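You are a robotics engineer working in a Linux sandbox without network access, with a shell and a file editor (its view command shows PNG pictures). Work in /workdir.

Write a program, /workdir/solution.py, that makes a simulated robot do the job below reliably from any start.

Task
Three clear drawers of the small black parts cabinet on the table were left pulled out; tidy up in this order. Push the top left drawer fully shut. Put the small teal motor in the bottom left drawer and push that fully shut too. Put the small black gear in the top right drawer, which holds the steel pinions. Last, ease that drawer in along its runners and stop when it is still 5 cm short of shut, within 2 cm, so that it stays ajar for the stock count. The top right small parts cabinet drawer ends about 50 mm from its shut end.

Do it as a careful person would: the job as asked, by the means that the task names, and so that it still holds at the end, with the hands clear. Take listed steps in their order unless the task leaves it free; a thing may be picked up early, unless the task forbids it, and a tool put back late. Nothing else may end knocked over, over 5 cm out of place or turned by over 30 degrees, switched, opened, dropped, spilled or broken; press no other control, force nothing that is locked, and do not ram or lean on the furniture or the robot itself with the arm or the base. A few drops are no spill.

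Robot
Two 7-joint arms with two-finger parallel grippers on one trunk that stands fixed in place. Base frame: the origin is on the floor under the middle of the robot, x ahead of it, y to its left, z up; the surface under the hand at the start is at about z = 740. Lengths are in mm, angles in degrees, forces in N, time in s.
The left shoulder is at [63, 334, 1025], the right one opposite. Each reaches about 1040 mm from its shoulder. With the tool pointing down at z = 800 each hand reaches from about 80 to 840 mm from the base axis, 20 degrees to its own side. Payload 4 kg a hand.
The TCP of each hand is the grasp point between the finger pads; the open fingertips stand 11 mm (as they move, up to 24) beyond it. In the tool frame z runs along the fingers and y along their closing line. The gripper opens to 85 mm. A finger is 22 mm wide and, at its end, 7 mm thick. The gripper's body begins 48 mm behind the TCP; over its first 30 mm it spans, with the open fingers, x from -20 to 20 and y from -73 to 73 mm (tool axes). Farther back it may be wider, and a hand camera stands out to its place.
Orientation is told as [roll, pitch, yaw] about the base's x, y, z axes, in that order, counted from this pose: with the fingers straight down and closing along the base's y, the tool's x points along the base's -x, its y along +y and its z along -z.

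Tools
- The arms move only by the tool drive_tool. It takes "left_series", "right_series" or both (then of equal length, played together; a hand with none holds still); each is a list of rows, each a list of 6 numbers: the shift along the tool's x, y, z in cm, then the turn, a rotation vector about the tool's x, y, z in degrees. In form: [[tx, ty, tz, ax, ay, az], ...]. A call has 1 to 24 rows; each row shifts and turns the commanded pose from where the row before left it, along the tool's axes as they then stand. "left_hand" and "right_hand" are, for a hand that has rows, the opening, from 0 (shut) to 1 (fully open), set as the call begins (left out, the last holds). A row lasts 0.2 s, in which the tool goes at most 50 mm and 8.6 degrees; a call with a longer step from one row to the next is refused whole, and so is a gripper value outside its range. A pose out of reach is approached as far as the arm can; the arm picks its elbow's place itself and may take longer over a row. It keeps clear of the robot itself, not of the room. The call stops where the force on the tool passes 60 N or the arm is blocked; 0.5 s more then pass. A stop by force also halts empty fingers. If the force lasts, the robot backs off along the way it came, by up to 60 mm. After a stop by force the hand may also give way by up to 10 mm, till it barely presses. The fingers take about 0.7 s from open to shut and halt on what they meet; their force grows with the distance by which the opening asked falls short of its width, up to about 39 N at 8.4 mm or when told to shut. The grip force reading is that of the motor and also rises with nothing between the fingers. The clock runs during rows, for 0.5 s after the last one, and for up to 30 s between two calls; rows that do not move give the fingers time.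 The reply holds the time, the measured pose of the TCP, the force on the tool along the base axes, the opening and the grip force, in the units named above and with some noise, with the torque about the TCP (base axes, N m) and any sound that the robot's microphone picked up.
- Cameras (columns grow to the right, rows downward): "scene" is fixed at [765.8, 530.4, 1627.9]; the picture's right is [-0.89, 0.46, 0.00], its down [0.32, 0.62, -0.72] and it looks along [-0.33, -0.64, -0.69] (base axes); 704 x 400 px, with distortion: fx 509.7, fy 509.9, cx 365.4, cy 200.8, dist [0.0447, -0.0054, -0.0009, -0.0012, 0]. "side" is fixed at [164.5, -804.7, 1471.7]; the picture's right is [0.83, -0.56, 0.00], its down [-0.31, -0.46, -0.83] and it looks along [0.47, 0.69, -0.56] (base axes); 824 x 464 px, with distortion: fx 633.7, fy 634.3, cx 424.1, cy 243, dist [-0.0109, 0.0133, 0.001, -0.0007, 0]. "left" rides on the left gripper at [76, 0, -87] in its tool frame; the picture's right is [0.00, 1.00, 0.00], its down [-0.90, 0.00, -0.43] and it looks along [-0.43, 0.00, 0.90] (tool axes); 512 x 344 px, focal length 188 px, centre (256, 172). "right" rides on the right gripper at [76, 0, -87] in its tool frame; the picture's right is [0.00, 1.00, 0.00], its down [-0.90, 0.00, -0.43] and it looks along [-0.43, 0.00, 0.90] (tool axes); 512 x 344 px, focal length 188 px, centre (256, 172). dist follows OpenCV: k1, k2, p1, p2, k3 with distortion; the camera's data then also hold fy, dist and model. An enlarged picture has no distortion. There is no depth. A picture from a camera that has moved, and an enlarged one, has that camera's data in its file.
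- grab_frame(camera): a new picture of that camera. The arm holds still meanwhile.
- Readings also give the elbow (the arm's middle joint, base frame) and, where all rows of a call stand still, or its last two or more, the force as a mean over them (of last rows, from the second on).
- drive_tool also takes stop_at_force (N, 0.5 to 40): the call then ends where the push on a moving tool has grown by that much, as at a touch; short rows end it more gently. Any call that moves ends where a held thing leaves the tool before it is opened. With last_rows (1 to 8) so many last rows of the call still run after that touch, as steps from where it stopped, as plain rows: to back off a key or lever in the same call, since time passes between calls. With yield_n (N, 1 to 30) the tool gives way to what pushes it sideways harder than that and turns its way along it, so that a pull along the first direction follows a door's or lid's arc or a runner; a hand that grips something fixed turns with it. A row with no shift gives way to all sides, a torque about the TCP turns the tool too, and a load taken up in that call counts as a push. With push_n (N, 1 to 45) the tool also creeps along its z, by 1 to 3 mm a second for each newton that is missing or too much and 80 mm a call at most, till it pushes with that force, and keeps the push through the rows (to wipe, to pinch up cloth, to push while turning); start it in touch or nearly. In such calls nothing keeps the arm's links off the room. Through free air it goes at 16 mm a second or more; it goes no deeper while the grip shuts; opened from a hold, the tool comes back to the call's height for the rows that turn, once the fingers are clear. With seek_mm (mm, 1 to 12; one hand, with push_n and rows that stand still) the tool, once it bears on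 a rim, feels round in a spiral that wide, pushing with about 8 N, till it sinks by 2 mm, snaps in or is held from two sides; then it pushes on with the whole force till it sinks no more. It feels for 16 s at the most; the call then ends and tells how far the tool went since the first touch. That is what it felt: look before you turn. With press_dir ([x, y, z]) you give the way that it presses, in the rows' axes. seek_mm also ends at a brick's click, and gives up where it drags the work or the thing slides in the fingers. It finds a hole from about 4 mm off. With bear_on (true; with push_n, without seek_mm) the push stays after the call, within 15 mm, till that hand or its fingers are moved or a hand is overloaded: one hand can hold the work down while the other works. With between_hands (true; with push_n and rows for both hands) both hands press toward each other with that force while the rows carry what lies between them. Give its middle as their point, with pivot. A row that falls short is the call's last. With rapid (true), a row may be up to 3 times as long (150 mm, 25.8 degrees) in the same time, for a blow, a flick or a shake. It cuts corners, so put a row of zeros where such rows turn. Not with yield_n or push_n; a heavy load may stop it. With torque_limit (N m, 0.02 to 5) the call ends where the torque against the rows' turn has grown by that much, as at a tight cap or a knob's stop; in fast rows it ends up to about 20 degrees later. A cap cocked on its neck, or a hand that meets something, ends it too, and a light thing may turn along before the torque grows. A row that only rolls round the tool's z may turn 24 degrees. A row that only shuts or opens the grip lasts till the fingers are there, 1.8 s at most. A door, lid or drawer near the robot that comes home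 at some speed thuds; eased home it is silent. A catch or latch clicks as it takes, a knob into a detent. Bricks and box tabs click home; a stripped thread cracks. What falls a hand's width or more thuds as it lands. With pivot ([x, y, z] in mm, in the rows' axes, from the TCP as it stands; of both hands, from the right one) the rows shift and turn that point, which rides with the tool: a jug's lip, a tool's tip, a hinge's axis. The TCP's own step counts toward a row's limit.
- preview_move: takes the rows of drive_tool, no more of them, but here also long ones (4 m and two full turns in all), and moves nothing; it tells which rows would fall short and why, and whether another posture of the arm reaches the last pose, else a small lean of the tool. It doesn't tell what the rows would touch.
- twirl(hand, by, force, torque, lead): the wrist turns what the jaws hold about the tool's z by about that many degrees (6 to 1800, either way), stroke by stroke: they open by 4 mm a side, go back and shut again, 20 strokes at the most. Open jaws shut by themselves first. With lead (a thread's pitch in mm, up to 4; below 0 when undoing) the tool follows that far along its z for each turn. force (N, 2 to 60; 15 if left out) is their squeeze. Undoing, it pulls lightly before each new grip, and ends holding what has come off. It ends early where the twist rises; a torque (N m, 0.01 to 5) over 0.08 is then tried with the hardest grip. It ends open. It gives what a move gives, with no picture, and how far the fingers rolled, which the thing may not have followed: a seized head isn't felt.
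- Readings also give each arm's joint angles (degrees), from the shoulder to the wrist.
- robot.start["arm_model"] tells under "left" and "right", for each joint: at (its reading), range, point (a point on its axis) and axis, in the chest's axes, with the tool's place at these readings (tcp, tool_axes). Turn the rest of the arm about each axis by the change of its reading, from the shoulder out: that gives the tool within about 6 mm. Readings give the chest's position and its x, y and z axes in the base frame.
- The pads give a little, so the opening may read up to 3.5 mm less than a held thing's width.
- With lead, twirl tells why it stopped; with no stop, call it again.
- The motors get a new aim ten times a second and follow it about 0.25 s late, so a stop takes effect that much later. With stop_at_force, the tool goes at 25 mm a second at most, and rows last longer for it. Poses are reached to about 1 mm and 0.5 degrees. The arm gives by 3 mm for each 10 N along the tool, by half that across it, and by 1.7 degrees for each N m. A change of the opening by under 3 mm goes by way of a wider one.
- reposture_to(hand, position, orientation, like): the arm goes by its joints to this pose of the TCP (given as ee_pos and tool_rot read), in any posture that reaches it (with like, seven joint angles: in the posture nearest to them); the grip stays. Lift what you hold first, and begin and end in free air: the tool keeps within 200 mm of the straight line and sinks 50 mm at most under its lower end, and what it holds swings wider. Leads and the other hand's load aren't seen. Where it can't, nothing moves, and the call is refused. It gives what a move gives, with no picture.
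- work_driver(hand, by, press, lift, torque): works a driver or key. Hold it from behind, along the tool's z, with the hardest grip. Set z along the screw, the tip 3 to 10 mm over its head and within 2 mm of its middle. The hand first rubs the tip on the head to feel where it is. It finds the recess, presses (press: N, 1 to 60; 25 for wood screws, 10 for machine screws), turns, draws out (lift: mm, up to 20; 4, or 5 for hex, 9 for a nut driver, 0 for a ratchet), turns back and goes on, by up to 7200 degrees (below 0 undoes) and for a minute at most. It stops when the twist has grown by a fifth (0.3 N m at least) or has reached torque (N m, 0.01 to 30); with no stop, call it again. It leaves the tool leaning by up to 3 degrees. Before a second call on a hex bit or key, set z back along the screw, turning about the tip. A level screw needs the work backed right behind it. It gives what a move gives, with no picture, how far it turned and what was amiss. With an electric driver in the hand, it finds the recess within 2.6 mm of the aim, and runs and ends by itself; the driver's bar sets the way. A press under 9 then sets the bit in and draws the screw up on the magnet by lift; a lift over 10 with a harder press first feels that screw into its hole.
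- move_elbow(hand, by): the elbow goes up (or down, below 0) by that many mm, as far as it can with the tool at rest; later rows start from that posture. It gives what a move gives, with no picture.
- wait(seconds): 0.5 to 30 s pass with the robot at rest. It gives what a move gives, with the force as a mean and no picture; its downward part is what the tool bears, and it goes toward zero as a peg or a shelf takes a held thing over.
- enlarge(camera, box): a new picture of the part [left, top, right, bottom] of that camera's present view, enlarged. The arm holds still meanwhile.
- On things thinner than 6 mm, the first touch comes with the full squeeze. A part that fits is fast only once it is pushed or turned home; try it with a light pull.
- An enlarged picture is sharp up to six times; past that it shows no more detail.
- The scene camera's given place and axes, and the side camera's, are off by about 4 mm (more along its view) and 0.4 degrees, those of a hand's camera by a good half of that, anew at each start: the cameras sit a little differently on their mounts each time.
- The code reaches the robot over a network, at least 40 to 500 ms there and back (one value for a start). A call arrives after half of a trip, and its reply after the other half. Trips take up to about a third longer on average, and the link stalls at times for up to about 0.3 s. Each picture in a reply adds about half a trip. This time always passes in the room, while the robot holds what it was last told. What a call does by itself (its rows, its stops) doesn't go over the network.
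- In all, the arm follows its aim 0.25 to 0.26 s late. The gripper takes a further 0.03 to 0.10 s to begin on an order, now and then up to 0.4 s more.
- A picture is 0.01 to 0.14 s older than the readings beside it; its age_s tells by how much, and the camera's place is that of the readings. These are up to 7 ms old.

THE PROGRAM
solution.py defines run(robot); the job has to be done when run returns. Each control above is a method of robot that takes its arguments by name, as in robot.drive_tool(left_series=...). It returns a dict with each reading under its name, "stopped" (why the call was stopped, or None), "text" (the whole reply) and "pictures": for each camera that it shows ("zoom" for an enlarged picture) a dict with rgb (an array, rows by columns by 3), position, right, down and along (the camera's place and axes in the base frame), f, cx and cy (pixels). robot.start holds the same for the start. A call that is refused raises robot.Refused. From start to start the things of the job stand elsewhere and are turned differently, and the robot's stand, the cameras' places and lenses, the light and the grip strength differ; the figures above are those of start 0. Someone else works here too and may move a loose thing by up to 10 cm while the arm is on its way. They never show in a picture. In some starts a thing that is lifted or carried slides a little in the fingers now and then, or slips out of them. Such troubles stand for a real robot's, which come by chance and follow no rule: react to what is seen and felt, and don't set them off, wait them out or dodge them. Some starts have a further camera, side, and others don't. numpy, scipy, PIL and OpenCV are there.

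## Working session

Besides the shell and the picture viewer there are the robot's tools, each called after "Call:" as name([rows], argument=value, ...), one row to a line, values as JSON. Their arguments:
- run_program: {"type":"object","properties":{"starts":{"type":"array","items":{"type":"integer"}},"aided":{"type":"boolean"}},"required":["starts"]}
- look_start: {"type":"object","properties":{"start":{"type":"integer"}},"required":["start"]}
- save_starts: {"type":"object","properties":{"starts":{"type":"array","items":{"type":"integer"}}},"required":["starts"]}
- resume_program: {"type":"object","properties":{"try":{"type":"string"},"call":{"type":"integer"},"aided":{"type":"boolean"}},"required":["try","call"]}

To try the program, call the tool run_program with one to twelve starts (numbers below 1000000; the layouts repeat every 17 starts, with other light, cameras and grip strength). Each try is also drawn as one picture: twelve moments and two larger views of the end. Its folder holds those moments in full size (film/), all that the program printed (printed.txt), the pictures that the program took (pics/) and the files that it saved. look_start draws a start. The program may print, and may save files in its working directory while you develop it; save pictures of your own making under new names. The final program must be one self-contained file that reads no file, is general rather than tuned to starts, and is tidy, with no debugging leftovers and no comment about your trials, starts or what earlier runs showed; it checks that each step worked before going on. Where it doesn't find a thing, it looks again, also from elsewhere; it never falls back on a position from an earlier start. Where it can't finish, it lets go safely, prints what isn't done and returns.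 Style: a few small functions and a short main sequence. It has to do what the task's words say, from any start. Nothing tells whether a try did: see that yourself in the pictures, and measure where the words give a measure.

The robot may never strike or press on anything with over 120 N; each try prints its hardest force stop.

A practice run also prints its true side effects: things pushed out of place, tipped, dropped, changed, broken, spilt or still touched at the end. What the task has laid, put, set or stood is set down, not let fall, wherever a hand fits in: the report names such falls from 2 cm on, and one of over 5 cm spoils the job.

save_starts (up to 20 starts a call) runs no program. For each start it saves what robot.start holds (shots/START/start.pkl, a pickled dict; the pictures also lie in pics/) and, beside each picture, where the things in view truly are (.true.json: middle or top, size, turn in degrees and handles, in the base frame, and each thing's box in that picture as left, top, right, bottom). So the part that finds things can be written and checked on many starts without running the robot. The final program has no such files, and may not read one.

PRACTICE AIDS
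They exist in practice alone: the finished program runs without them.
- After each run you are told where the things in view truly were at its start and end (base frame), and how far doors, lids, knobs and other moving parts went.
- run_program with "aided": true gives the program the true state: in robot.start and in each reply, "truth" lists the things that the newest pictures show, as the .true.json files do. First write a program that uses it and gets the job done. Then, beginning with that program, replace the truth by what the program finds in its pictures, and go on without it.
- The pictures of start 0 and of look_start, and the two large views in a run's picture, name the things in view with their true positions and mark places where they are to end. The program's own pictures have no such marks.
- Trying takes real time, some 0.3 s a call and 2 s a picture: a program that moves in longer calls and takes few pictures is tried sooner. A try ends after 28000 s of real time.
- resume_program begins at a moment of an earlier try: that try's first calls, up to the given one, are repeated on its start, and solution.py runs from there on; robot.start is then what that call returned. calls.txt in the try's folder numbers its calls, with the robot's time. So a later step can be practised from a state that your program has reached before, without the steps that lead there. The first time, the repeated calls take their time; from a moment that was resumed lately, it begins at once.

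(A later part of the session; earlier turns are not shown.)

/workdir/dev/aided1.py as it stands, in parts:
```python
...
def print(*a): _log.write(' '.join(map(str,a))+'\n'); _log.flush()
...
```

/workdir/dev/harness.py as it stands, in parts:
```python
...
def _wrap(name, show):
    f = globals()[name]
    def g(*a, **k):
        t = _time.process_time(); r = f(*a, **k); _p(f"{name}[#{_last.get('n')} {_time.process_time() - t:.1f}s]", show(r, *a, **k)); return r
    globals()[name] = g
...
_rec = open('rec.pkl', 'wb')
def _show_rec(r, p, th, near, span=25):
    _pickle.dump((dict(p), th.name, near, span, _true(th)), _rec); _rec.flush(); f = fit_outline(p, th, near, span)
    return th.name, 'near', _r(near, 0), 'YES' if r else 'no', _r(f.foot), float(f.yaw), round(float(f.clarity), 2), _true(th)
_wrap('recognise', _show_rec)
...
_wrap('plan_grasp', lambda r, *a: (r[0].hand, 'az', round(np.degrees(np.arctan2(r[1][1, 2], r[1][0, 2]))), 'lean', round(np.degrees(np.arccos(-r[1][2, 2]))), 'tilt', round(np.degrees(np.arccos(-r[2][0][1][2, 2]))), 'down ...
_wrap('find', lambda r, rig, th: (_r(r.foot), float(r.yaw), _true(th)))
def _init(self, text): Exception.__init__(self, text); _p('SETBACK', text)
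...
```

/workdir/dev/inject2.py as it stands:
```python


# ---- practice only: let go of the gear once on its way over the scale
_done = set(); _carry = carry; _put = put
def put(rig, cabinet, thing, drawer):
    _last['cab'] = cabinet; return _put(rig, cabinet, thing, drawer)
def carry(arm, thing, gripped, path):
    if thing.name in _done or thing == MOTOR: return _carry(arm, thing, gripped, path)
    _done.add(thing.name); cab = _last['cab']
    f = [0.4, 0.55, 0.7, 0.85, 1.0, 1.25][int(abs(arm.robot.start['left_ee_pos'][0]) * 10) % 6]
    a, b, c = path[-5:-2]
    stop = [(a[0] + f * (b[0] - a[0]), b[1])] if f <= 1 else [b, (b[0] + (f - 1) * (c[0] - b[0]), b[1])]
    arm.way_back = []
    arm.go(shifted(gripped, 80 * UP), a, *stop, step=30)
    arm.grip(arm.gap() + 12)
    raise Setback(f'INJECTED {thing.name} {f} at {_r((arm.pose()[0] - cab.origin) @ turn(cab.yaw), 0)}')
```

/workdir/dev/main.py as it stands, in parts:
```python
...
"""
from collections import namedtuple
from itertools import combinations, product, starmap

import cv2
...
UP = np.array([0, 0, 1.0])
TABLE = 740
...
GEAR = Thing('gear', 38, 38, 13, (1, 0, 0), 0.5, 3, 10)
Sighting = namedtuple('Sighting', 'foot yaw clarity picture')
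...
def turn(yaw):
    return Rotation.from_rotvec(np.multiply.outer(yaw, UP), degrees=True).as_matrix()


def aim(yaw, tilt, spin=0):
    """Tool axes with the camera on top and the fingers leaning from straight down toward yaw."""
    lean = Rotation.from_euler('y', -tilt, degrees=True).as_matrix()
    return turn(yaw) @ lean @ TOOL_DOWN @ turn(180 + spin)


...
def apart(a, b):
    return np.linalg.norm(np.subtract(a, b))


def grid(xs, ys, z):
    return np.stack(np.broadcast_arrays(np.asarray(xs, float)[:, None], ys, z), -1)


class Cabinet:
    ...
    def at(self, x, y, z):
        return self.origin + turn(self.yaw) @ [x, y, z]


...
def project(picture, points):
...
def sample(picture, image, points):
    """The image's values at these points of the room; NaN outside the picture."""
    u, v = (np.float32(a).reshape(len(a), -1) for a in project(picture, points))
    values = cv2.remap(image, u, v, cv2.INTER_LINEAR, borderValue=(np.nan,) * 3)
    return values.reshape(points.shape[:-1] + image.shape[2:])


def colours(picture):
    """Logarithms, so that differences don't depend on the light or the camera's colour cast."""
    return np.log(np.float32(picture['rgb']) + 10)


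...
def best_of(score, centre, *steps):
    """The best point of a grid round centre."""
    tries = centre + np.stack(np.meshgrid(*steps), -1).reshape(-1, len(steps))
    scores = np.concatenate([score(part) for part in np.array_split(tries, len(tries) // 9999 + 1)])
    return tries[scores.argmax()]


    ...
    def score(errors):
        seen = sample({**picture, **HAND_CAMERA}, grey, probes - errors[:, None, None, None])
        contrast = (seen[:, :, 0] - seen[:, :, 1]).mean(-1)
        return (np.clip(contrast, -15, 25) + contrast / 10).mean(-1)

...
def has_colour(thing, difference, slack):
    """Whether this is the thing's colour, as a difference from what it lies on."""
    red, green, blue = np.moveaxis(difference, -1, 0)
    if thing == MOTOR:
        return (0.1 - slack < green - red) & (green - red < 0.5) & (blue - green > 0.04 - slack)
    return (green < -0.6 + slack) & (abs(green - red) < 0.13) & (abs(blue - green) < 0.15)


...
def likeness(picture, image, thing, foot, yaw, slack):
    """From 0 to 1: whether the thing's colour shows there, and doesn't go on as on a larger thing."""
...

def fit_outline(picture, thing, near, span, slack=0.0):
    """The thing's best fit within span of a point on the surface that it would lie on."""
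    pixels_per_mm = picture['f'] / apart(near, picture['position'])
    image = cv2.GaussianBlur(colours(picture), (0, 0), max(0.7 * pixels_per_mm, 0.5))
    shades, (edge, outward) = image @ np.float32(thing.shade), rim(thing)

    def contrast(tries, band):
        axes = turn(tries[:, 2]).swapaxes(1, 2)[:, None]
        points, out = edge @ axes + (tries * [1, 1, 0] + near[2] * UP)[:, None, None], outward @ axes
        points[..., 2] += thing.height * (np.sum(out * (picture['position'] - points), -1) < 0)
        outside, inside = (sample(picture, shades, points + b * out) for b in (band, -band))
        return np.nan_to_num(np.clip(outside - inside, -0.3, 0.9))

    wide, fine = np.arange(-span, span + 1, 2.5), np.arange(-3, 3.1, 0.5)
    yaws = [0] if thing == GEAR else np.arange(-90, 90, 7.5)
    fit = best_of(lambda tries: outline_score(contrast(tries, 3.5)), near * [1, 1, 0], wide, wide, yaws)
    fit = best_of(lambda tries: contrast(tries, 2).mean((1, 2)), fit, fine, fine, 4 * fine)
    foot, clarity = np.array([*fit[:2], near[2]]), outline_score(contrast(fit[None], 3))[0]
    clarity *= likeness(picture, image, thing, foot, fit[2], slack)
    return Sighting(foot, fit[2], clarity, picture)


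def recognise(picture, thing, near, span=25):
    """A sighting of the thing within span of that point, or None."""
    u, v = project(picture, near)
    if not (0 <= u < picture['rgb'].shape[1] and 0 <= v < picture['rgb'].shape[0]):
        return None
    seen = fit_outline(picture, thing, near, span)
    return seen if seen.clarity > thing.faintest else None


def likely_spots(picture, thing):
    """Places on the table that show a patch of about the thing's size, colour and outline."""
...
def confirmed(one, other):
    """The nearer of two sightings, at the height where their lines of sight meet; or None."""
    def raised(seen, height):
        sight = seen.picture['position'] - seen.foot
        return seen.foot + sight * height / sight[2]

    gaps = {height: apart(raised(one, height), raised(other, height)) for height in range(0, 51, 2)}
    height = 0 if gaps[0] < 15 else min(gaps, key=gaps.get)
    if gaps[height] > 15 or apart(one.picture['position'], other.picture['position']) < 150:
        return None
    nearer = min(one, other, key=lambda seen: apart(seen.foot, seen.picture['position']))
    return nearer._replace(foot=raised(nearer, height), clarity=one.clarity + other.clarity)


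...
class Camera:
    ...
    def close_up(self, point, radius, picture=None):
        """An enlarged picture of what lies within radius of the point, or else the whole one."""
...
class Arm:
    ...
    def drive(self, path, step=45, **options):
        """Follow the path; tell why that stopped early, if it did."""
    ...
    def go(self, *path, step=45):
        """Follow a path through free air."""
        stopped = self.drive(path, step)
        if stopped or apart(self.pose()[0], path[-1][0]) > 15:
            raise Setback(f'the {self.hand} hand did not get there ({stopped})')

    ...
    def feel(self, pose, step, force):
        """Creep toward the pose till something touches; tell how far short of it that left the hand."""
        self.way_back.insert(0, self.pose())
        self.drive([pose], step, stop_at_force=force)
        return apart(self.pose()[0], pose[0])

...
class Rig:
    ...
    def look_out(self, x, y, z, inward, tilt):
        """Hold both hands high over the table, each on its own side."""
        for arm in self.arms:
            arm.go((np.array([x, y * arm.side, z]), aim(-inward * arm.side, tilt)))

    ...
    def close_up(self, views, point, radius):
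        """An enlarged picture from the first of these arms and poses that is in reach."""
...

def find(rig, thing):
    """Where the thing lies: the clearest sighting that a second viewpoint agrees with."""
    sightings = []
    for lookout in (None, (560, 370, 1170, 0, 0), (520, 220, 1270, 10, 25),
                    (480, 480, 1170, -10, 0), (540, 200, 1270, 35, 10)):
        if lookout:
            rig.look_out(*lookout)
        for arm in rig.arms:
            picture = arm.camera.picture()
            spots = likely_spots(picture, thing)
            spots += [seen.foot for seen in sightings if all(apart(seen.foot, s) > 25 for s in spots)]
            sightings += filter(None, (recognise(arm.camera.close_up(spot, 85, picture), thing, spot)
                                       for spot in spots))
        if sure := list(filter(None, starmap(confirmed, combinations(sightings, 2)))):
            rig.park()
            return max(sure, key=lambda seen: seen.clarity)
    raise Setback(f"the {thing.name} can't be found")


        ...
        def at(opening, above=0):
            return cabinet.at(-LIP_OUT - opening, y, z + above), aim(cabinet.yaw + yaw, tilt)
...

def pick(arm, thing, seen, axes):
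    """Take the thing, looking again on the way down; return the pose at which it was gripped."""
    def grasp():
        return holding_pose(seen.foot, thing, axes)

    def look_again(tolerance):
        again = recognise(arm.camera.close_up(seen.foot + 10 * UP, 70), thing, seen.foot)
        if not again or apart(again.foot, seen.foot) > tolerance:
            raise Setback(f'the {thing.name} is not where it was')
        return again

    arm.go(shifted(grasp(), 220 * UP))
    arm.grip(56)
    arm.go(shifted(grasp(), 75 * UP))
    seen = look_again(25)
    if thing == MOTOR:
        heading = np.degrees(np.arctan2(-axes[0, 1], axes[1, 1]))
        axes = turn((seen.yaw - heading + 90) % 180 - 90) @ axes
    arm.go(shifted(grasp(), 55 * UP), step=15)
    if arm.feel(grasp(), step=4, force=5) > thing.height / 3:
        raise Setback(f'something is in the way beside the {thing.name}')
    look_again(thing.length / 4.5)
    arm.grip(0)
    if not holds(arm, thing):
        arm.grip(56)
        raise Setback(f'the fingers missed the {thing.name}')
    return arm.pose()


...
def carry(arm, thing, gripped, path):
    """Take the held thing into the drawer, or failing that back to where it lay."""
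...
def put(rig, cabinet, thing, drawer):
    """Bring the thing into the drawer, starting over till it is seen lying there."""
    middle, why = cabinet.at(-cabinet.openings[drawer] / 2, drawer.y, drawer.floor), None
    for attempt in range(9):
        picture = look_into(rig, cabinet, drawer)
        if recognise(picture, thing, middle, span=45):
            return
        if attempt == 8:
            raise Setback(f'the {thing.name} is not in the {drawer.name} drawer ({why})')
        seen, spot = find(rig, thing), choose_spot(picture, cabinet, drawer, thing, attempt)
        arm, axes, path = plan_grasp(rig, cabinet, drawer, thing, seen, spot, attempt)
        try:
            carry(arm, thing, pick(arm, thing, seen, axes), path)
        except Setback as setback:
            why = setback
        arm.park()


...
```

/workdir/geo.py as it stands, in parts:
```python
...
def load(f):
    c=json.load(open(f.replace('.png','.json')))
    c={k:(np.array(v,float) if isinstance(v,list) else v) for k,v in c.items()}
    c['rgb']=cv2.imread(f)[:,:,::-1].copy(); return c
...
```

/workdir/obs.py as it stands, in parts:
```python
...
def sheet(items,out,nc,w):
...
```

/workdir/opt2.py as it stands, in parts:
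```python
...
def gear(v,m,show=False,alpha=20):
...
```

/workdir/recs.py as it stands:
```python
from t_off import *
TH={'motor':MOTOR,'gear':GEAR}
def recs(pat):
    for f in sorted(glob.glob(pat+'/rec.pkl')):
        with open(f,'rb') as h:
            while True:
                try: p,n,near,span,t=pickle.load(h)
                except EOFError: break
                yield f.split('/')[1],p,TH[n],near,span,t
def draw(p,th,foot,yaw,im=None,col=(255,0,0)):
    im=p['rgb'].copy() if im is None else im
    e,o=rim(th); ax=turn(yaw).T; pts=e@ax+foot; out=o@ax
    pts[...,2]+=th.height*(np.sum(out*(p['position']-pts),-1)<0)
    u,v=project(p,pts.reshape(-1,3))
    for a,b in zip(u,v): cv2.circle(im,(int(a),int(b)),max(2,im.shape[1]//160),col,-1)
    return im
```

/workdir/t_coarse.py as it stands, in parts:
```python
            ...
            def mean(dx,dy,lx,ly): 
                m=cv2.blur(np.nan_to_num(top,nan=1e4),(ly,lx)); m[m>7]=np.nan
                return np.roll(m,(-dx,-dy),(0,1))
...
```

View /workdir/v/a.jpg

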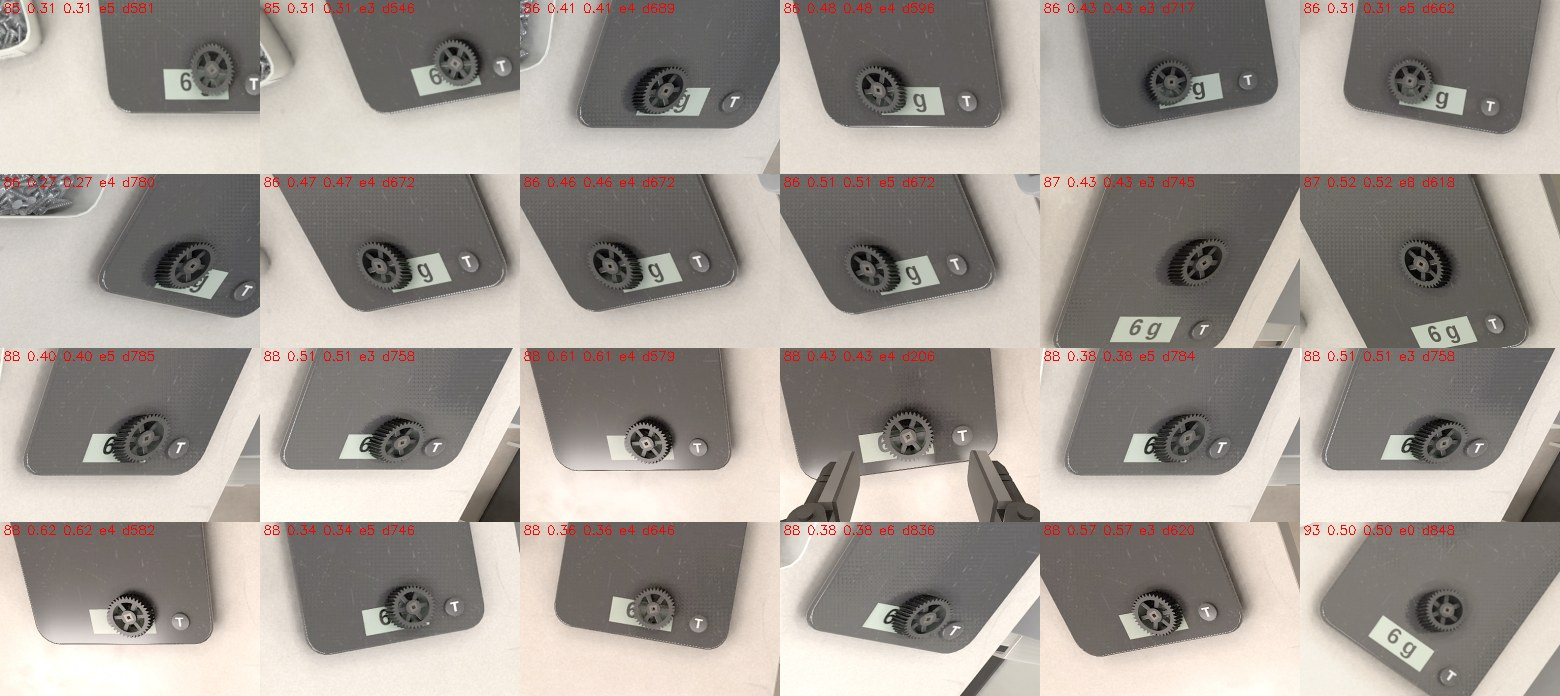

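```bash
cd /workdir; cat > t_spoke.py <<'E'
from recs import *
import main
def spokes(picture, shades, feet, radii):
    angles = np.arange(0, 360, 10)
    rings = turn(angles)[:, :, 0] * np.array(radii)[:, None, None] + GEAR.height * UP
    seen = np.nan_to_num(sample(picture, shades, feet[:, None, None] + rings))
    seen = seen - seen.mean(-1, keepdims=True)
    return abs((seen * np.exp(6j * np.radians(angles))).mean((1, 2))) * 2 ** .5 / (seen.std((1, 2)) + 0.05)
D=[]; seen=set()
for pat in ['runs/011_*','runs/012_*','runs/013_*','runs/017_*','runs/010_*']:
  for run,p,th,near,span,t in recs(pat):
    if th!=GEAR or not t: continue
    key=(run,*np.round(near/30),*np.round(p['position']/60),round(t[0][0]/20))
    if key in seen: continue
    seen.add(key)
    c=np.array(t[0],float)-[0,0,6]; s=p['position']-c; app=c+s*(near[2]-c[2])/s[2]
    u,v=project(p,near); H,W=p['rgb'].shape[:2]
    if not(0<=u<W and 0<=v<H): continue
    kind='false'
    if np.abs(app-near).max()<span+3 and abs(near[2]-c[2])<45: kind='scale' if abs(c[2]-758)<3 else 'drawer' if c[2]>850 else 'table'
    elif np.abs(app-near).max()<span+30 and abs(near[2]-c[2])<45: kind='skip'
    D.append((kind,run,p,near,span,app))
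pickle.dump(D,open('/tmp/gear.pkl','wb'))
print({k:sum(d[0]==k for d in D) for k in ('table','drawer','scale','false','skip')})
for radii in ([7,9,11,13],[8,10,12],[6,8,10],[9,11,13],[10,12,14]):
    R={}
    for kind,run,p,near,span,app in D:
        if kind=='skip': continue
        ppm=p['f']/apart(near,p['position']); sh=cv2.GaussianBlur(colours(p),(0,0),max(0.7*ppm,0.5))[...,0].copy()
        w=np.arange(-span,span+1,1.5) if kind=='false' else np.arange(-6,6.1,1.5)
        feet=(near if kind=='false' else app)+grid(w,w,0).reshape(-1,3)
        s=spokes(p,sh,feet,radii); R.setdefault(kind,[]).append((s.max(),apart(feet[s.argmax()],app)))
    print(radii)
    for k,v in R.items(): v=np.array(v); print('  ',k,np.percentile(v[:,0],[0,2,10,50,90,98,100]).round(2),'err',np.percentile(v[:,1],[50,90,100]).round(1) if k!='false' else '')
E
time python3 t_spoke.py
```

```text
{'table': 169, 'drawer': 28, 'scale': 18, 'false': 395, 'skip': 1}
[7, 9, 11, 13]
   false [0.09 0.12 0.13 0.18 0.24 0.38 0.42] err 
   table [0.09 0.22 0.29 0.45 0.59 0.63 0.67] err [2.1 4.7 7.5]
   drawer [0.31 0.32 0.34 0.64 0.68 0.7  0.7 ] err [4.5 4.7 6. ]
   scale [0.39 0.4  0.44 0.5  0.59 0.61 0.61] err [2.6 4.6 4.7]
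[8, 10, 12]
   false [0.1  0.12 0.14 0.19 0.26 0.42 0.49] err 
   table [0.11 0.26 0.36 0.54 0.7  0.77 0.78] err [2.1 4.7 7.5]
   drawer [0.35 0.36 0.39 0.72 0.76 0.79 0.79] err [4.5 4.7 6. ]
   scale [0.48 0.49 0.53 0.6  0.69 0.7  0.7 ] err [2.6 4.7 6. ]
[6, 8, 10]
   false [0.09 0.11 0.13 0.18 0.29 0.42 0.51] err 
   table [0.1  0.26 0.31 0.42 0.54 0.58 0.62] err [2.1 5.4 8.5]
   drawer [0.29 0.31 0.36 0.58 0.62 0.62 0.63] err [4.5 4.7 8.5]
   scale [0.32 0.33 0.35 0.42 0.5  0.55 0.55] err [2.6 5.1 6.2]
[9, 11, 13]
   false [0.1  0.13 0.15 0.2  0.27 0.42 0.46] err 
   table [0.09 0.25 0.33 0.52 0.67 0.73 0.77] err [2.1 4.7 7.5]
   drawer [0.36 0.37 0.4  0.7  0.75 0.76 0.76] err [4.4 4.7 6. ]
   scale [0.49 0.5  0.54 0.6  0.7  0.71 0.71] err [2.1 4.6 4.7]
[10, 12, 14]
   false [0.1  0.13 0.15 0.21 0.27 0.4  0.43] err 
   table [0.09 0.21 0.27 0.45 0.56 0.6  0.65] err [2.1 4.7 7.5]
   drawer [0.34 0.35 0.35 0.64 0.67 0.68 0.69] err [3.9 4.7 6. ]
   scale [0.44 0.44 0.46 0.55 0.63 0.65 0.65] err [2.1 4.7 6.2]
real	0m20.758s
user	0m18.361s
sys	0m3.302s
```

```bash
cd /workdir; cp dev/main.py dev/main_v4.py; python3 - <<'E'
s=open('dev/main.py').read()
def rep(a,b):
    global s
    assert s.count(a)==1,(s.count(a),a); s=s.replace(a,b)
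rep('''    return (green < -0.6 + slack) & (abs''','''    return (green < -0.4 + slack) & (abs''')
rep('''def fit_outline(picture, thing, near, span, slack=0.0):''','''def spokes(picture, shades, feet):
    """How clearly six spokes show over each of the feet; they mark the gear even on black ground."""
    angles = np.arange(0, 360, 10)
    rings = np.multiply.outer([8, 10, 12], turn(angles)[:, :, 0]) + GEAR.height * UP
    seen = np.nan_to_num(sample(picture, shades, feet[:, None, None] + rings))
    seen -= seen.mean(-1, keepdims=True)
    share = abs((seen * np.exp(6j * np.radians(angles))).mean((1, 2))) / (seen.std((1, 2)) + 0.05)
    return np.maximum(2 * share - 0.42, 0)


def fit_outline(picture, thing, near, span, slack=0.0):''')
old=s[s.index("    def contrast(tries, band):"):s.index("def recognise(")]
new='''    def score(tries, band, summary=outline_score):
        feet, axes = tries * [1, 1, 0] + near[2] * UP, turn(tries[:, 2]).swapaxes(1, 2)[:, None]
        points, out = edge @ axes + feet[:, None, None], outward @ axes
        points[..., 2] += thing.height * (np.sum(out * (picture['position'] - points), -1) < 0)
        outside, inside = (sample(picture, shades, points + b * out) for b in (band, -band))
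        contrast = summary(np.nan_to_num(np.clip(outside - inside, -0.3, 0.9)))
        return contrast + (spokes(picture, shades, feet) if thing == GEAR else 0)

    wide, fine = np.arange(-span, span + 1, 2.5), np.arange(-3, 3.1, 0.5)
    yaws = [0] if thing == GEAR else np.arange(-90, 90, 7.5)
    fit = best_of(lambda tries: score(tries, 3.5), near * [1, 1, 0], wide, wide, yaws)
    fit = best_of(lambda tries: score(tries, 2, partial(np.mean, axis=(1, 2))), fit, fine, fine, 4 * fine)
    foot = np.array([*fit[:2], near[2]])
    clarity = score(fit[None], 3)[0] * likeness(picture, image, thing, foot, fit[2], slack)
    return Sighting(foot, fit[2], clarity, picture)


'''
s=s.replace(old,new)
rep('''from collections import namedtuple
''','''from collections import namedtuple
from functools import partial
''')
rep('''    if gaps[height] > 15 or apart(one.picture['position'], other.picture['position']) < 150:
        return None
    nearer = min(one, other, key=lambda seen: apart(seen.foot, seen.picture['position']))
    return nearer._replace(foot=raised(nearer, height), clarity=one.clarity + other.clarity)''','''    base = apart(one.picture['position'], other.picture['position'])
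    if gaps[height] > 15 or base < 150:
        return None
    nearer = min(one, other, key=lambda seen: apart(seen.foot, seen.picture['position']))
    return nearer._replace(foot=raised(nearer, height), clarity=one.clarity + other.clarity + base / 1000)''')
rep('''            arm.go((np.array([x, y * arm.side, z]), aim(-inward * arm.side, tilt)))''','''            arm.drive([(np.array([x, y * arm.side, z]), aim(-inward * arm.side, tilt))])''')
old=s[s.index("def find(rig, thing):"):s.index("        if sure :=")]
new='''def find(rig, thing, trail):
    """Where the thing lies, as two viewpoints agree; it may have fallen near the trail's points."""
    sightings = []
    for lookout in (None, (560, 370, 1170, 0, 0), (520, 220, 1270, 10, 25),
                    (480, 480, 1170, -10, 0), (520, 200, 1220, 35, 15)):
        if lookout:
            rig.look_out(*lookout)
        for arm in rig.arms:
            picture = arm.camera.picture()
            spots = likely_spots(picture, thing)
            for spot in [seen.foot for seen in sightings] + list(trail):
                if all(apart(spot, other) > 25 for other in spots):
                    spots.append(spot)
            sightings += filter(None, (recognise(arm.camera.close_up(spot, 85, picture), thing, spot)
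                                       for spot in spots))
'''
s=s.replace(old,new)
rep('''def recognise(picture, thing, near, span=25):
    """A sighting of the thing within span of that point, or None."""''','''def recognise(picture, thing, near, span=45):
    """A sighting of the thing within span of that point, or None."""''')
rep('''thing, seen.foot)
        if not again''','''thing, seen.foot, span=25)
        if not again''')
rep('''recognise(picture, thing, middle, span=45)''','''recognise(picture, thing, middle)''')
rep('''def pick(arm, thing, seen, axes):''','''def pick(arm, thing, seen, axes, attempt):''')
rep('''    if arm.feel(grasp(), step=4, force=5) > thing.height / 3:
''','''    ledge = 16 if thing == GEAR and attempt > 2 else 0  # blocked from every side, it lies on something
    if arm.feel(grasp(), step=4, force=5) > thing.height / 3 + ledge:
''')
rep('''    middle, why = cabinet.at(-cabinet.openings[drawer] / 2, drawer.y, drawer.floor), None
''','''    middle = cabinet.at(-cabinet.openings[drawer] / 2, drawer.y, drawer.floor)
    trail, why = [], None
''')
rep('''find(rig, thing), choose_spot''','''find(rig, thing, trail), choose_spot''')
rep('''            carry(arm, thing, pick(arm, thing, seen, axes), path)
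''','''            gripped = pick(arm, thing, seen, axes, attempt)
            trail = np.linspace(path[0][0], path[-1][0], 5) * [1, 1, 0] + TABLE * UP
            carry(arm, thing, gripped, path)
''')
open('dev/main.py','w').write(s)
h=open('dev/harness.py').read()
h=h.replace("def _show_rec(r, p, th, near, span=25):","def _show_rec(r, p, th, near, span=45):").replace("_wrap('find', lambda r, rig, th:","_wrap('find', lambda r, rig, th, trail:")
h=h.replace("f = fit_outline(p, th, near, span)\n","f = r or Sighting(near, 0, 0, p)\n")
open('dev/harness.py','w').write(h)
E
cat > t_spoke2.py <<'E'
from recs import *
D=pickle.load(open('/tmp/gear.pkl','rb')); R={}
for kind,run,p,near,span,app in D:
    if kind=='skip': continue
    sp=45 if span==45 or apart(near,p['position'])>300 else 25
    f=fit_outline(p,GEAR,near,sp); e=apart(f.foot,app)
    if kind=='false' and e<10: continue
    R.setdefault(kind,[]).append((round(float(f.clarity),2),round(e,1),run[-2:],p,f))
for k,v in R.items():
    a=np.array([r[:2] for r in v]); print(k,len(v),np.percentile(a[:,0],[0,2,10,50,90,98,100]).round(2),'err',np.percentile(a[:,1],[50,90,100]).round(1) if k!='false' else '')
F=sorted(R['false'],key=lambda r:-r[0])[:12]; T=sorted(R['table']+R['scale']+R['drawer'],key=lambda r:r[0])[:6]; E=sorted(R['table']+R['scale']+R['drawer'],key=lambda r:-r[1])[:6]
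sheet([(f'{r[0]} e{r[1]} {r[2]}',draw(r[3],GEAR,r[4].foot,r[4].yaw)) for r in T+E+F],'v/a.jpg',6,240)
E
time python3 t_spoke2.py
```

```text
false 395 [0.   0.15 0.18 0.27 0.37 0.44 0.47] err 
table 169 [0.   0.65 0.8  1.14 1.45 1.57 1.58] err [ 1.6  4.7 21.4]
drawer 28 [0.88 0.88 0.9  1.31 1.35 1.38 1.39] err [3.3 4.6 5.3]
scale 18 [0.26 0.29 0.42 0.93 1.15 1.17 1.17] err [2.8 5.3 6.4]
real	0m23.474s
user	0m18.407s
sys	0m5.960s
```

View /workdir/v/a.jpg

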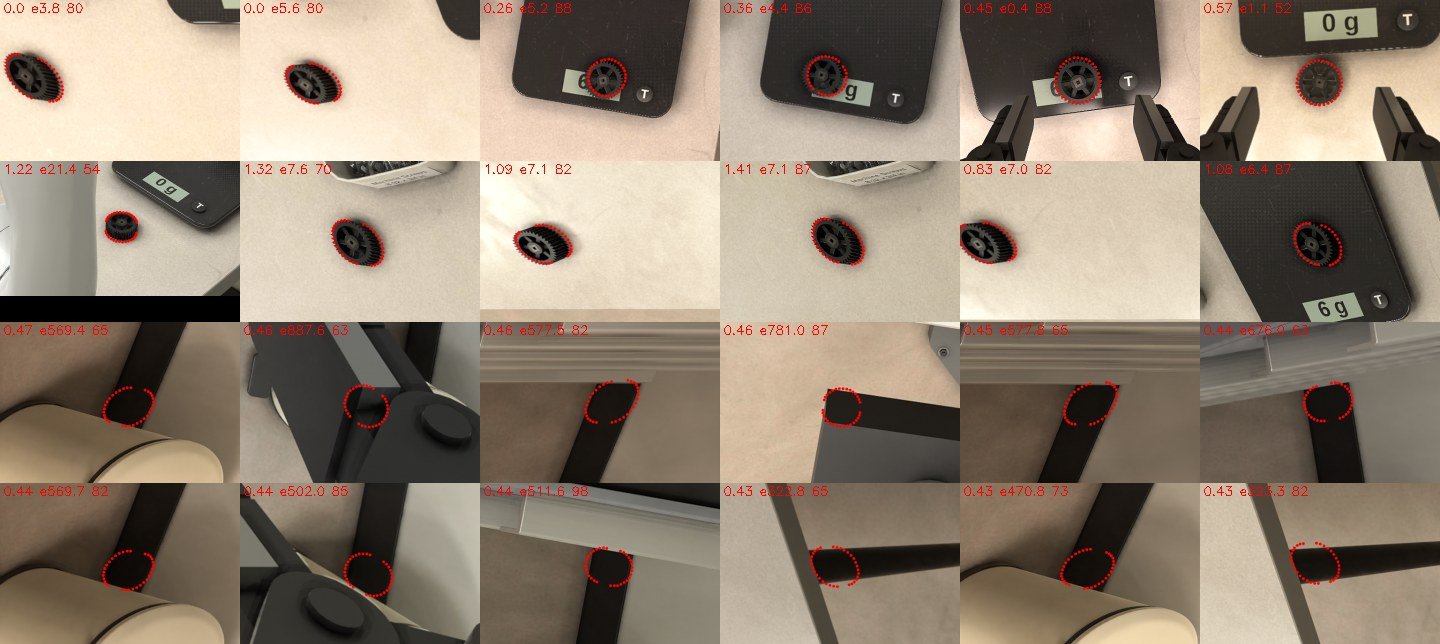

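```bash
cd /workdir; sed -i 's/return np.maximum(2 \* share - 0.42, 0)/return np.maximum(4 * share - 0.85, 0)/' dev/main.py; cat > t_col2.py <<'E'
from recs import *
import main
D=pickle.load(open('/tmp/gear.pkl','rb')); orig=main.has_colour; last={}
def spy(th,d,slack): last['d']=d; return True
main.has_colour=spy
rows=[]
for kind,run,p,near,span,app in D:
    if kind=='skip': continue
    sp=45 if span==45 or apart(near,p['position'])>300 else 25
    f=fit_outline(p,GEAR,near,sp); d=last['d']; e=apart(f.foot,app)
    if kind=='false' and e<10: continue
    rows.append((kind,run[-2:],round(float(f.clarity),2),round(float(d[1]),2),round(float(d[1]-d[0]),2),round(float(d[2]-d[1]),2),round(e),p,f))
for k in ('table','drawer','scale'):
    a=np.array([r[2:7] for r in rows if r[0]==k]); print(k,'clarity,g,g-r,b-g,err\n',np.percentile(a,[0,3,50,97,100],axis=0).round(2))
F=sorted([r for r in rows if r[0]=='false'],key=lambda r:-r[2])[:18]
for r in F: print(r[1:7])
sheet([(f'{r[2]} {r[1]}',draw(r[7],GEAR,r[8].foot,r[8].yaw)) for r in F[:12]],'v/a.jpg',6,240)
E
python3 t_col2.py
```

```text
table clarity,g,g-r,b-g,err
 [[ 0.57 -2.58 -0.17 -0.05  0.  ]
 [ 0.77 -2.39 -0.08 -0.03  0.  ]
 [ 1.49 -1.91  0.    0.    2.  ]
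 [ 2.21 -1.49  0.03  0.06  6.  ]
 [ 2.31 -1.44  0.05  0.07 21.  ]]
drawer clarity,g,g-r,b-g,err
 [[ 0.84 -2.17 -0.04 -0.04  0.  ]
 [ 0.89 -2.14 -0.04 -0.03  0.81]
 [ 1.92 -1.57 -0.02 -0.01  3.5 ]
 [ 2.06 -1.51  0.    0.04  5.  ]
 [ 2.07 -1.5   0.01  0.07  5.  ]]
scale clarity,g,g-r,b-g,err
 [[ 0.62 -2.1  -0.03 -0.09  0.  ]
 [ 0.69 -2.02 -0.02 -0.07  0.  ]
 [ 1.36 -1.54  0.02  0.02  2.5 ]
 [ 1.75 -1.15  0.08  0.04  5.49]
 [ 1.76 -1.14  0.09  0.05  6.  ]]
('68', 0.58, -0.48, 0.01, 0.02, 243)
('85', 0.52, -0.59, 0.04, 0.05, 178)
('52', 0.52, -0.72, 0.05, 0.09, 126)
('68', 0.5, -1.24, 0.05, 0.05, 209)
('72', 0.49, -0.76, 0.03, 0.04, 100)
('85', 0.49, -0.6, 0.04, 0.06, 240)
('85', 0.48, -0.53, 0.03, 0.03, 239)
('65', 0.47, -1.51, -0.04, 0.02, 569)
('63', 0.46, -0.94, 0.02, 0.01, 888)
('82', 0.46, -1.43, -0.02, -0.01, 577)
('87', 0.46, -1.57, 0.03, 0.04, 781)
('65', 0.45, -1.45, -0.03, -0.01, 578)
('63', 0.44, -1.52, -0.02, 0.0, 676)
('82', 0.44, -1.57, -0.02, 0.05, 570)
('85', 0.44, -1.38, -0.02, -0.0, 502)
('98', 0.44, -1.62, -0.04, -0.03, 512)
('65', 0.43, -1.79, -0.03, 0.0, 323)
('73', 0.43, -1.49, -0.0, 0.03, 471)
```

View /workdir/v/a.jpg

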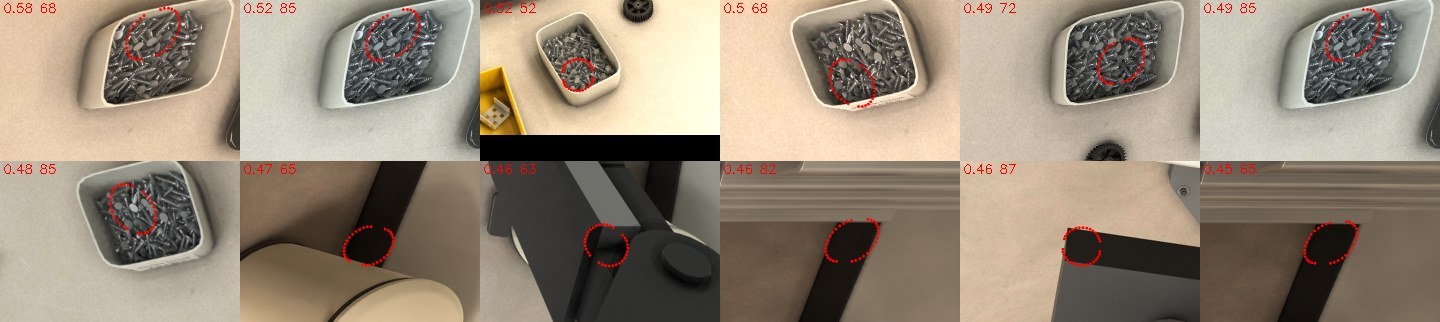

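```bash
cd /workdir; sed -i 's/return np.maximum(4 \* share - 0.85, 0)/return np.maximum(4 * share - 1.05, 0)/; s/(green < -0.4 + slack) \& (abs(green - red) < 0.13) \& (abs(blue - green) < 0.15)/(green < -0.6 + slack) \& (abs(green - red) < 0.2) \& (abs(blue - green) < 0.2)/' dev/main.py; grep -n "green < -0\|4 \* share" dev/main.py; python3 t_spoke2.py; cat dev/main.py dev/harness.py dev/inject2.py > solution.py
```

```text
218:    return (green < -0.6 + slack) & (abs(green - red) < 0.2) & (abs(blue - green) < 0.2)
251:    return np.maximum(4 * share - 1.05, 0)
false 395 [0.1  0.16 0.18 0.27 0.37 0.44 0.47] err 
table 169 [0.57 0.67 0.78 1.29 1.83 2.03 2.11] err [ 1.6  5.  21.4]
drawer 28 [0.79 0.84 0.9  1.72 1.83 1.86 1.87] err [3.4 4.7 5.3]
scale 18 [0.35 0.37 0.65 1.16 1.54 1.56 1.56] err [2.6 4.7 5.9]
```

Call:
run_program(starts=[85,87,88,93,98,97], aided=true)

```text
start 85: the program ran to its end; ended at 423 s after 328 calls; force stops 0; side effects: small spur gear was let fall 2 cm into its place; picture: runs/018_start85/film.png
truly, at the start (base frame, mm): top left small parts cabinet drawer middle [820.0, -223.0, 925.0], slid to 80.0 (shut 0.0, open 117.0); spare motor middle [415.0, 153.0, 756.0], turned -9.0 degrees; bottom left small parts cabinet drawer inside top [791.0, -223.0, 752.0], turned -90.0 degrees; bottom left small parts cabinet drawer middle [790.0, -223.0, 770.0], slid to 110.0 (shut 0.0, open 117.0); small spur gear middle [361.0, -146.0, 746.0], turned -40.0 degrees; top right small parts cabinet drawer inside top [791.0, -337.0, 906.0], turned -90.0 degrees; top right small parts cabinet drawer middle [790.0, -337.0, 925.0], slid to 110.0 (shut 0.0, open 117.0)
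truly, at the end (base frame, mm): top left small parts cabinet drawer middle [900.0, -223.0, 925.0], slid to -0.0 (shut 0.0, open 117.0); spare motor middle [884.0, -225.0, 768.0], turned -107.0 degrees; bottom left small parts cabinet drawer middle [900.0, -223.0, 770.0], slid to -0.0 (shut 0.0, open 117.0); small spur gear middle [870.0, -341.0, 913.0], turned -78.0 degrees; top right small parts cabinet drawer middle [850.0, -337.0, 925.0], slid to 49.6 (shut 0.0, open 117.0)
truly, parts that move: top left small parts cabinet drawer slides from 0 (shut) to 117 (open) mm: 80 at the start, -0 to 80 on the way, -0 at the end; bottom left small parts cabinet drawer slides from 0 (shut) to 117 (open) mm: 110 at the start, -0 to 110 on the way, -0 at the end; top right small parts cabinet drawer slides from 0 (shut) to 117 (open) mm: 110 at the start, 49.6 to 110 on the way, 49.6 at the end; parts scale tare button slides from 0 (shut) to 2 (open) mm: -0 at the start, -0 to -0 on the way, -0 at the end; middle left small parts cabinet drawer slides from 0 (shut) to 117 (open) mm: 0 at the start, 0 to 0 on the way, 0 at the end; light switch rocker turns from -7 (shut) to 7 (open) degrees: 7 at the start, 7 to 7 on the way, 7 at the end; middle right small parts cabinet drawer slides from 0 (shut) to 117 (open) mm: 0 at the start, 0 to 0 on the way, 0 at the end
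Done; the top right drawer is open by 49 mm.

start 87: the program ran to its end; ended at 481 s after 366 calls; force stops 0; side effects: none; picture: runs/018_start87/film.png
truly, at the start (base frame, mm): top left small parts cabinet drawer middle [870.0, -73.0, 925.0], slid to 80.0 (shut 0.0, open 117.0); spare motor middle [326.0, 60.0, 756.0], turned 83.0 degrees; bottom left small parts cabinet drawer inside top [841.0, -73.0, 752.0], turned -90.0 degrees; bottom left small parts cabinet drawer middle [840.0, -73.0, 770.0], slid to 110.0 (shut 0.0, open 117.0); small spur gear middle [541.0, 120.0, 746.0], turned 85.0 degrees; top right small parts cabinet drawer inside top [841.0, -187.0, 906.0], turned -90.0 degrees; top right small parts cabinet drawer middle [840.0, -187.0, 925.0], slid to 110.0 (shut 0.0, open 117.0); parts scale tare button middle [574.0, -205.0, 759.0], slid to -0.0 (shut 0.0, open 2.0)
truly, at the end (base frame, mm): top left small parts cabinet drawer middle [950.0, -73.0, 925.0], slid to 0.0 (shut 0.0, open 117.0); spare motor middle [387.0, 22.0, 756.0], turned 79.0 degrees; bottom left small parts cabinet drawer inside top [841.0, -73.0, 752.0], turned -90.0 degrees; bottom left small parts cabinet drawer middle [840.0, -73.0, 770.0], slid to 110.0 (shut 0.0, open 117.0); small spur gear middle [541.0, 120.0, 746.0], turned 85.0 degrees; top right small parts cabinet drawer inside top [841.0, -187.0, 906.0], turned -90.0 degrees; top right small parts cabinet drawer middle [840.0, -187.0, 925.0], slid to 110.0 (shut 0.0, open 117.0)
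truly, parts that move: top left small parts cabinet drawer slides from 0 (shut) to 117 (open) mm: 80 at the start, -0 to 80 on the way, 0 at the end; bottom left small parts cabinet drawer slides from 0 (shut) to 117 (open) mm: 110 at the start, 110 to 110 on the way, 110 at the end; top right small parts cabinet drawer slides from 0 (shut) to 117 (open) mm: 110 at the start, 110 to 110 on the way, 110 at the end; parts scale tare button slides from 0 (shut) to 2 (open) mm: -0 at the start, -0 to -0 on the way, -0 at the end; middle left small parts cabinet drawer slides from 0 (shut) to 117 (open) mm: 0 at the start, 0 to 0 on the way, 0 at the end
Stopped: the motor is not in the bottom left drawer (the motor did not get down). Not done: put the motor in the bottom left drawer; shut the bottom left drawer; put the gear in the top right drawer; leave the top right drawer ajar

start 88: the program ran to its end; ended at 448 s after 334 calls; force stops 0; side effects: none; picture: runs/018_start88/film.png
truly, at the start (base frame, mm): top left small parts cabinet drawer middle [770.0, -73.0, 925.0], slid to 80.0 (shut 0.0, open 117.0); spare motor middle [382.0, 259.0, 756.0], turned -80.0 degrees; bottom left small parts cabinet drawer inside top [741.0, -73.0, 752.0], turned -90.0 degrees; bottom left small parts cabinet drawer middle [740.0, -73.0, 770.0], slid to 110.0 (shut 0.0, open 117.0); small spur gear middle [346.0, 26.0, 746.0], turned 30.0 degrees; top right small parts cabinet drawer inside top [741.0, -187.0, 906.0], turned -90.0 degrees; top right small parts cabinet drawer middle [740.0, -187.0, 925.0], slid to 110.0 (shut 0.0, open 117.0)
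truly, at the end (base frame, mm): top left small parts cabinet drawer middle [850.0, -73.0, 925.0], slid to -0.0 (shut 0.0, open 117.0); spare motor middle [833.0, -77.0, 768.0], turned 72.0 degrees; bottom left small parts cabinet drawer middle [850.0, -73.0, 770.0], slid to -0.0 (shut 0.0, open 117.0); small spur gear middle [815.0, -196.0, 913.0], turned -48.0 degrees; top right small parts cabinet drawer inside top [801.0, -187.0, 906.0], turned -90.0 degrees; top right small parts cabinet drawer middle [799.0, -187.0, 925.0], slid to 50.4 (shut 0.0, open 117.0)
truly, parts that move: top left small parts cabinet drawer slides from 0 (shut) to 117 (open) mm: 80 at the start, -0 to 80 on the way, -0 at the end; bottom left small parts cabinet drawer slides from 0 (shut) to 117 (open) mm: 110 at the start, -0 to 110 on the way, -0 at the end; top right small parts cabinet drawer slides from 0 (shut) to 117 (open) mm: 110 at the start, 50.4 to 110 on the way, 50.4 at the end; parts scale tare button slides from 0 (shut) to 2 (open) mm: -0 at the start, -0 to -0 on the way, -0 at the end; middle left small parts cabinet drawer slides from 0 (shut) to 117 (open) mm: 0 at the start, 0 to 0 on the way, 0 at the end
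Done; the top right drawer is open by 50 mm.

start 93: the program ran to its end; ended at 529 s after 339 calls; force stops 0; side effects: small spur gear was let fall 2 cm into its place; picture: runs/018_start93/film.png
truly, at the start (base frame, mm): top left small parts cabinet drawer middle [776.0, -454.0, 925.0], slid to 80.0 (shut 0.0, open 117.0); spare motor middle [476.0, -2.0, 756.0], turned -174.0 degrees; bottom left small parts cabinet drawer inside top [756.0, -434.0, 752.0], turned -135.0 degrees; bottom left small parts cabinet drawer middle [754.0, -433.0, 770.0], slid to 110.0 (shut 0.0, open 117.0); small spur gear middle [577.0, -106.0, 746.0], turned -177.0 degrees; top right small parts cabinet drawer inside top [675.0, -515.0, 906.0], turned -135.0 degrees; top right small parts cabinet drawer middle [674.0, -514.0, 925.0], slid to 110.0 (shut 0.0, open 117.0); pinion gear middle [624.0, -501.0, 912.0], turned 38.0 degrees; pinion gear middle [640.0, -481.0, 912.0], turned -54.0 degrees; pinion gear middle [641.0, -523.0, 912.0], turned -82.0 degrees; pinion gear middle [665.0, -505.0, 912.0], turned -158.0 degrees; pinion gear middle [665.0, -462.0, 912.0], turned 70.0 degrees; pinion gear middle [688.0, -483.0, 912.0], turned 40.0 degrees; hand brush middle [184.0, -750.0, 999.0], turned -135.0 degrees; pinion gear middle [704.0, -505.0, 912.0], turned 137.0 degrees; bearing bush middle [721.0, -445.0, 910.0], turned -107.0 degrees
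truly, at the end (base frame, mm): top left small parts cabinet drawer middle [832.0, -511.0, 925.0], slid to -0.0 (shut 0.0, open 117.0); spare motor middle [817.0, -504.0, 768.0], turned 27.0 degrees; bottom left small parts cabinet drawer inside top [833.0, -512.0, 752.0], turned -135.0 degrees; bottom left small parts cabinet drawer middle [832.0, -511.0, 770.0], slid to -0.0 (shut 0.0, open 117.0); small spur gear middle [725.0, -574.0, 913.0], turned 109.0 degrees; top right small parts cabinet drawer inside top [717.0, -556.0, 906.0], turned -135.0 degrees; top right small parts cabinet drawer middle [715.0, -555.0, 925.0], slid to 51.3 (shut 0.0, open 117.0)
truly, parts that move: top left small parts cabinet drawer slides from 0 (shut) to 117 (open) mm: 80 at the start, -0 to 80 on the way, -0 at the end; bottom left small parts cabinet drawer slides from 0 (shut) to 117 (open) mm: 110 at the start, -0 to 110 on the way, -0 at the end; top right small parts cabinet drawer slides from 0 (shut) to 117 (open) mm: 110 at the start, 51.3 to 110 on the way, 51.3 at the end; parts scale tare button slides from 0 (shut) to 2 (open) mm: -0 at the start, -0 to -0 on the way, -0 at the end; middle left small parts cabinet drawer slides from 0 (shut) to 117 (open) mm: 0 at the start, 0 to 0 on the way, 0 at the end
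Done; the top right drawer is open by 50 mm.

start 98: the program ran to its end; ended at 424 s after 382 calls; force stops 0; side effects: small spur gear was let fall 2 cm into its place; picture: runs/018_start98/film.png
truly, at the start (base frame, mm): top left small parts cabinet drawer middle [870.0, -173.0, 925.0], slid to 80.0 (shut 0.0, open 117.0); spare motor middle [379.0, -121.0, 756.0], turned -69.0 degrees; bottom left small parts cabinet drawer inside top [841.0, -173.0, 752.0], turned -90.0 degrees; bottom left small parts cabinet drawer middle [840.0, -173.0, 770.0], slid to 110.0 (shut 0.0, open 117.0); small spur gear middle [498.0, -46.0, 746.0], turned 32.0 degrees; top right small parts cabinet drawer inside top [841.0, -287.0, 906.0], turned -90.0 degrees; top right small parts cabinet drawer middle [840.0, -287.0, 925.0], slid to 110.0 (shut 0.0, open 117.0)
truly, at the end (base frame, mm): top left small parts cabinet drawer middle [950.0, -173.0, 925.0], slid to -0.0 (shut 0.0, open 117.0); spare motor middle [933.0, -175.0, 768.0], turned -110.0 degrees; bottom left small parts cabinet drawer middle [950.0, -173.0, 770.0], slid to -0.0 (shut 0.0, open 117.0); small spur gear middle [918.0, -290.0, 913.0], turned -49.0 degrees; top right small parts cabinet drawer inside top [899.0, -287.0, 906.0], turned -90.0 degrees; top right small parts cabinet drawer middle [897.0, -287.0, 925.0], slid to 52.5 (shut 0.0, open 117.0)
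truly, parts that move: top left small parts cabinet drawer slides from 0 (shut) to 117 (open) mm: 80 at the start, -0 to 80 on the way, -0 at the end; bottom left small parts cabinet drawer slides from 0 (shut) to 117 (open) mm: 110 at the start, -0 to 110.1 on the way, -0 at the end; top right small parts cabinet drawer slides from 0 (shut) to 117 (open) mm: 110 at the start, 52.5 to 110.5 on the way, 52.5 at the end; parts scale tare button slides from 0 (shut) to 2 (open) mm: -0 at the start, -0 to -0 on the way, -0 at the end; middle left small parts cabinet drawer slides from 0 (shut) to 117 (open) mm: 0 at the start, 0 to 0 on the way, 0 at the end
Done; the top right drawer is open by 50 mm.

start 97: the program ran to its end; ended at 318 s after 221 calls; force stops 0; side effects: small spur gear was let fall 2 cm into its place; picture: runs/018_start97/film.png
truly, at the start (base frame, mm): top left small parts cabinet drawer middle [920.0, 77.0, 925.0], slid to 80.0 (shut 0.0, open 117.0); spare motor middle [455.0, 145.0, 756.0], turned -154.0 degrees; bottom left small parts cabinet drawer inside top [891.0, 77.0, 752.0], turned -90.0 degrees; bottom left small parts cabinet drawer middle [890.0, 77.0, 770.0], slid to 110.0 (shut 0.0, open 117.0); small spur gear middle [557.0, 259.0, 746.0], turned 88.0 degrees; top right small parts cabinet drawer inside top [891.0, -37.0, 906.0], turned -90.0 degrees; top right small parts cabinet drawer middle [890.0, -37.0, 925.0], slid to 110.0 (shut 0.0, open 117.0)
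truly, at the end (base frame, mm): top left small parts cabinet drawer middle [1000.0, 77.0, 925.0], slid to -0.0 (shut 0.0, open 117.0); spare motor middle [984.0, 73.0, 768.0], turned -110.0 degrees; bottom left small parts cabinet drawer inside top [1002.0, 77.0, 752.0], turned -90.0 degrees; bottom left small parts cabinet drawer middle [1000.0, 77.0, 770.0], slid to -0.0 (shut 0.0, open 117.0); small spur gear middle [964.0, -48.0, 913.0], turned -16.0 degrees; top right small parts cabinet drawer middle [950.0, -37.0, 925.0], slid to 50.1 (shut 0.0, open 117.0)
truly, parts that move: top left small parts cabinet drawer slides from 0 (shut) to 117 (open) mm: 80 at the start, -0 to 80 on the way, -0 at the end; bottom left small parts cabinet drawer slides from 0 (shut) to 117 (open) mm: 110 at the start, -0 to 110.5 on the way, -0 at the end; top right small parts cabinet drawer slides from 0 (shut) to 117 (open) mm: 110 at the start, 50.1 to 111.3 on the way, 50.1 at the end; middle left small parts cabinet drawer slides from 0 (shut) to 117 (open) mm: 0 at the start, 0 to 0 on the way, 0 at the end; light switch rocker turns from -7 (shut) to 7 (open) degrees: 7 at the start, 7 to 7 on the way, 7 at the end; parts scale tare button slides from 0 (shut) to 2 (open) mm: -0 at the start, -0 to -0 on the way, -0 at the end; middle right small parts cabinet drawer slides from 0 (shut) to 117 (open) mm: 0 at the start, 0 to 0 on the way, 0 at the end; bottom right small parts cabinet drawer slides from 0 (shut) to 117 (open) mm: 0 at the start, 0 to 0 on the way, 0 at the end
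Done; the top right drawer is open by 50 mm.
```

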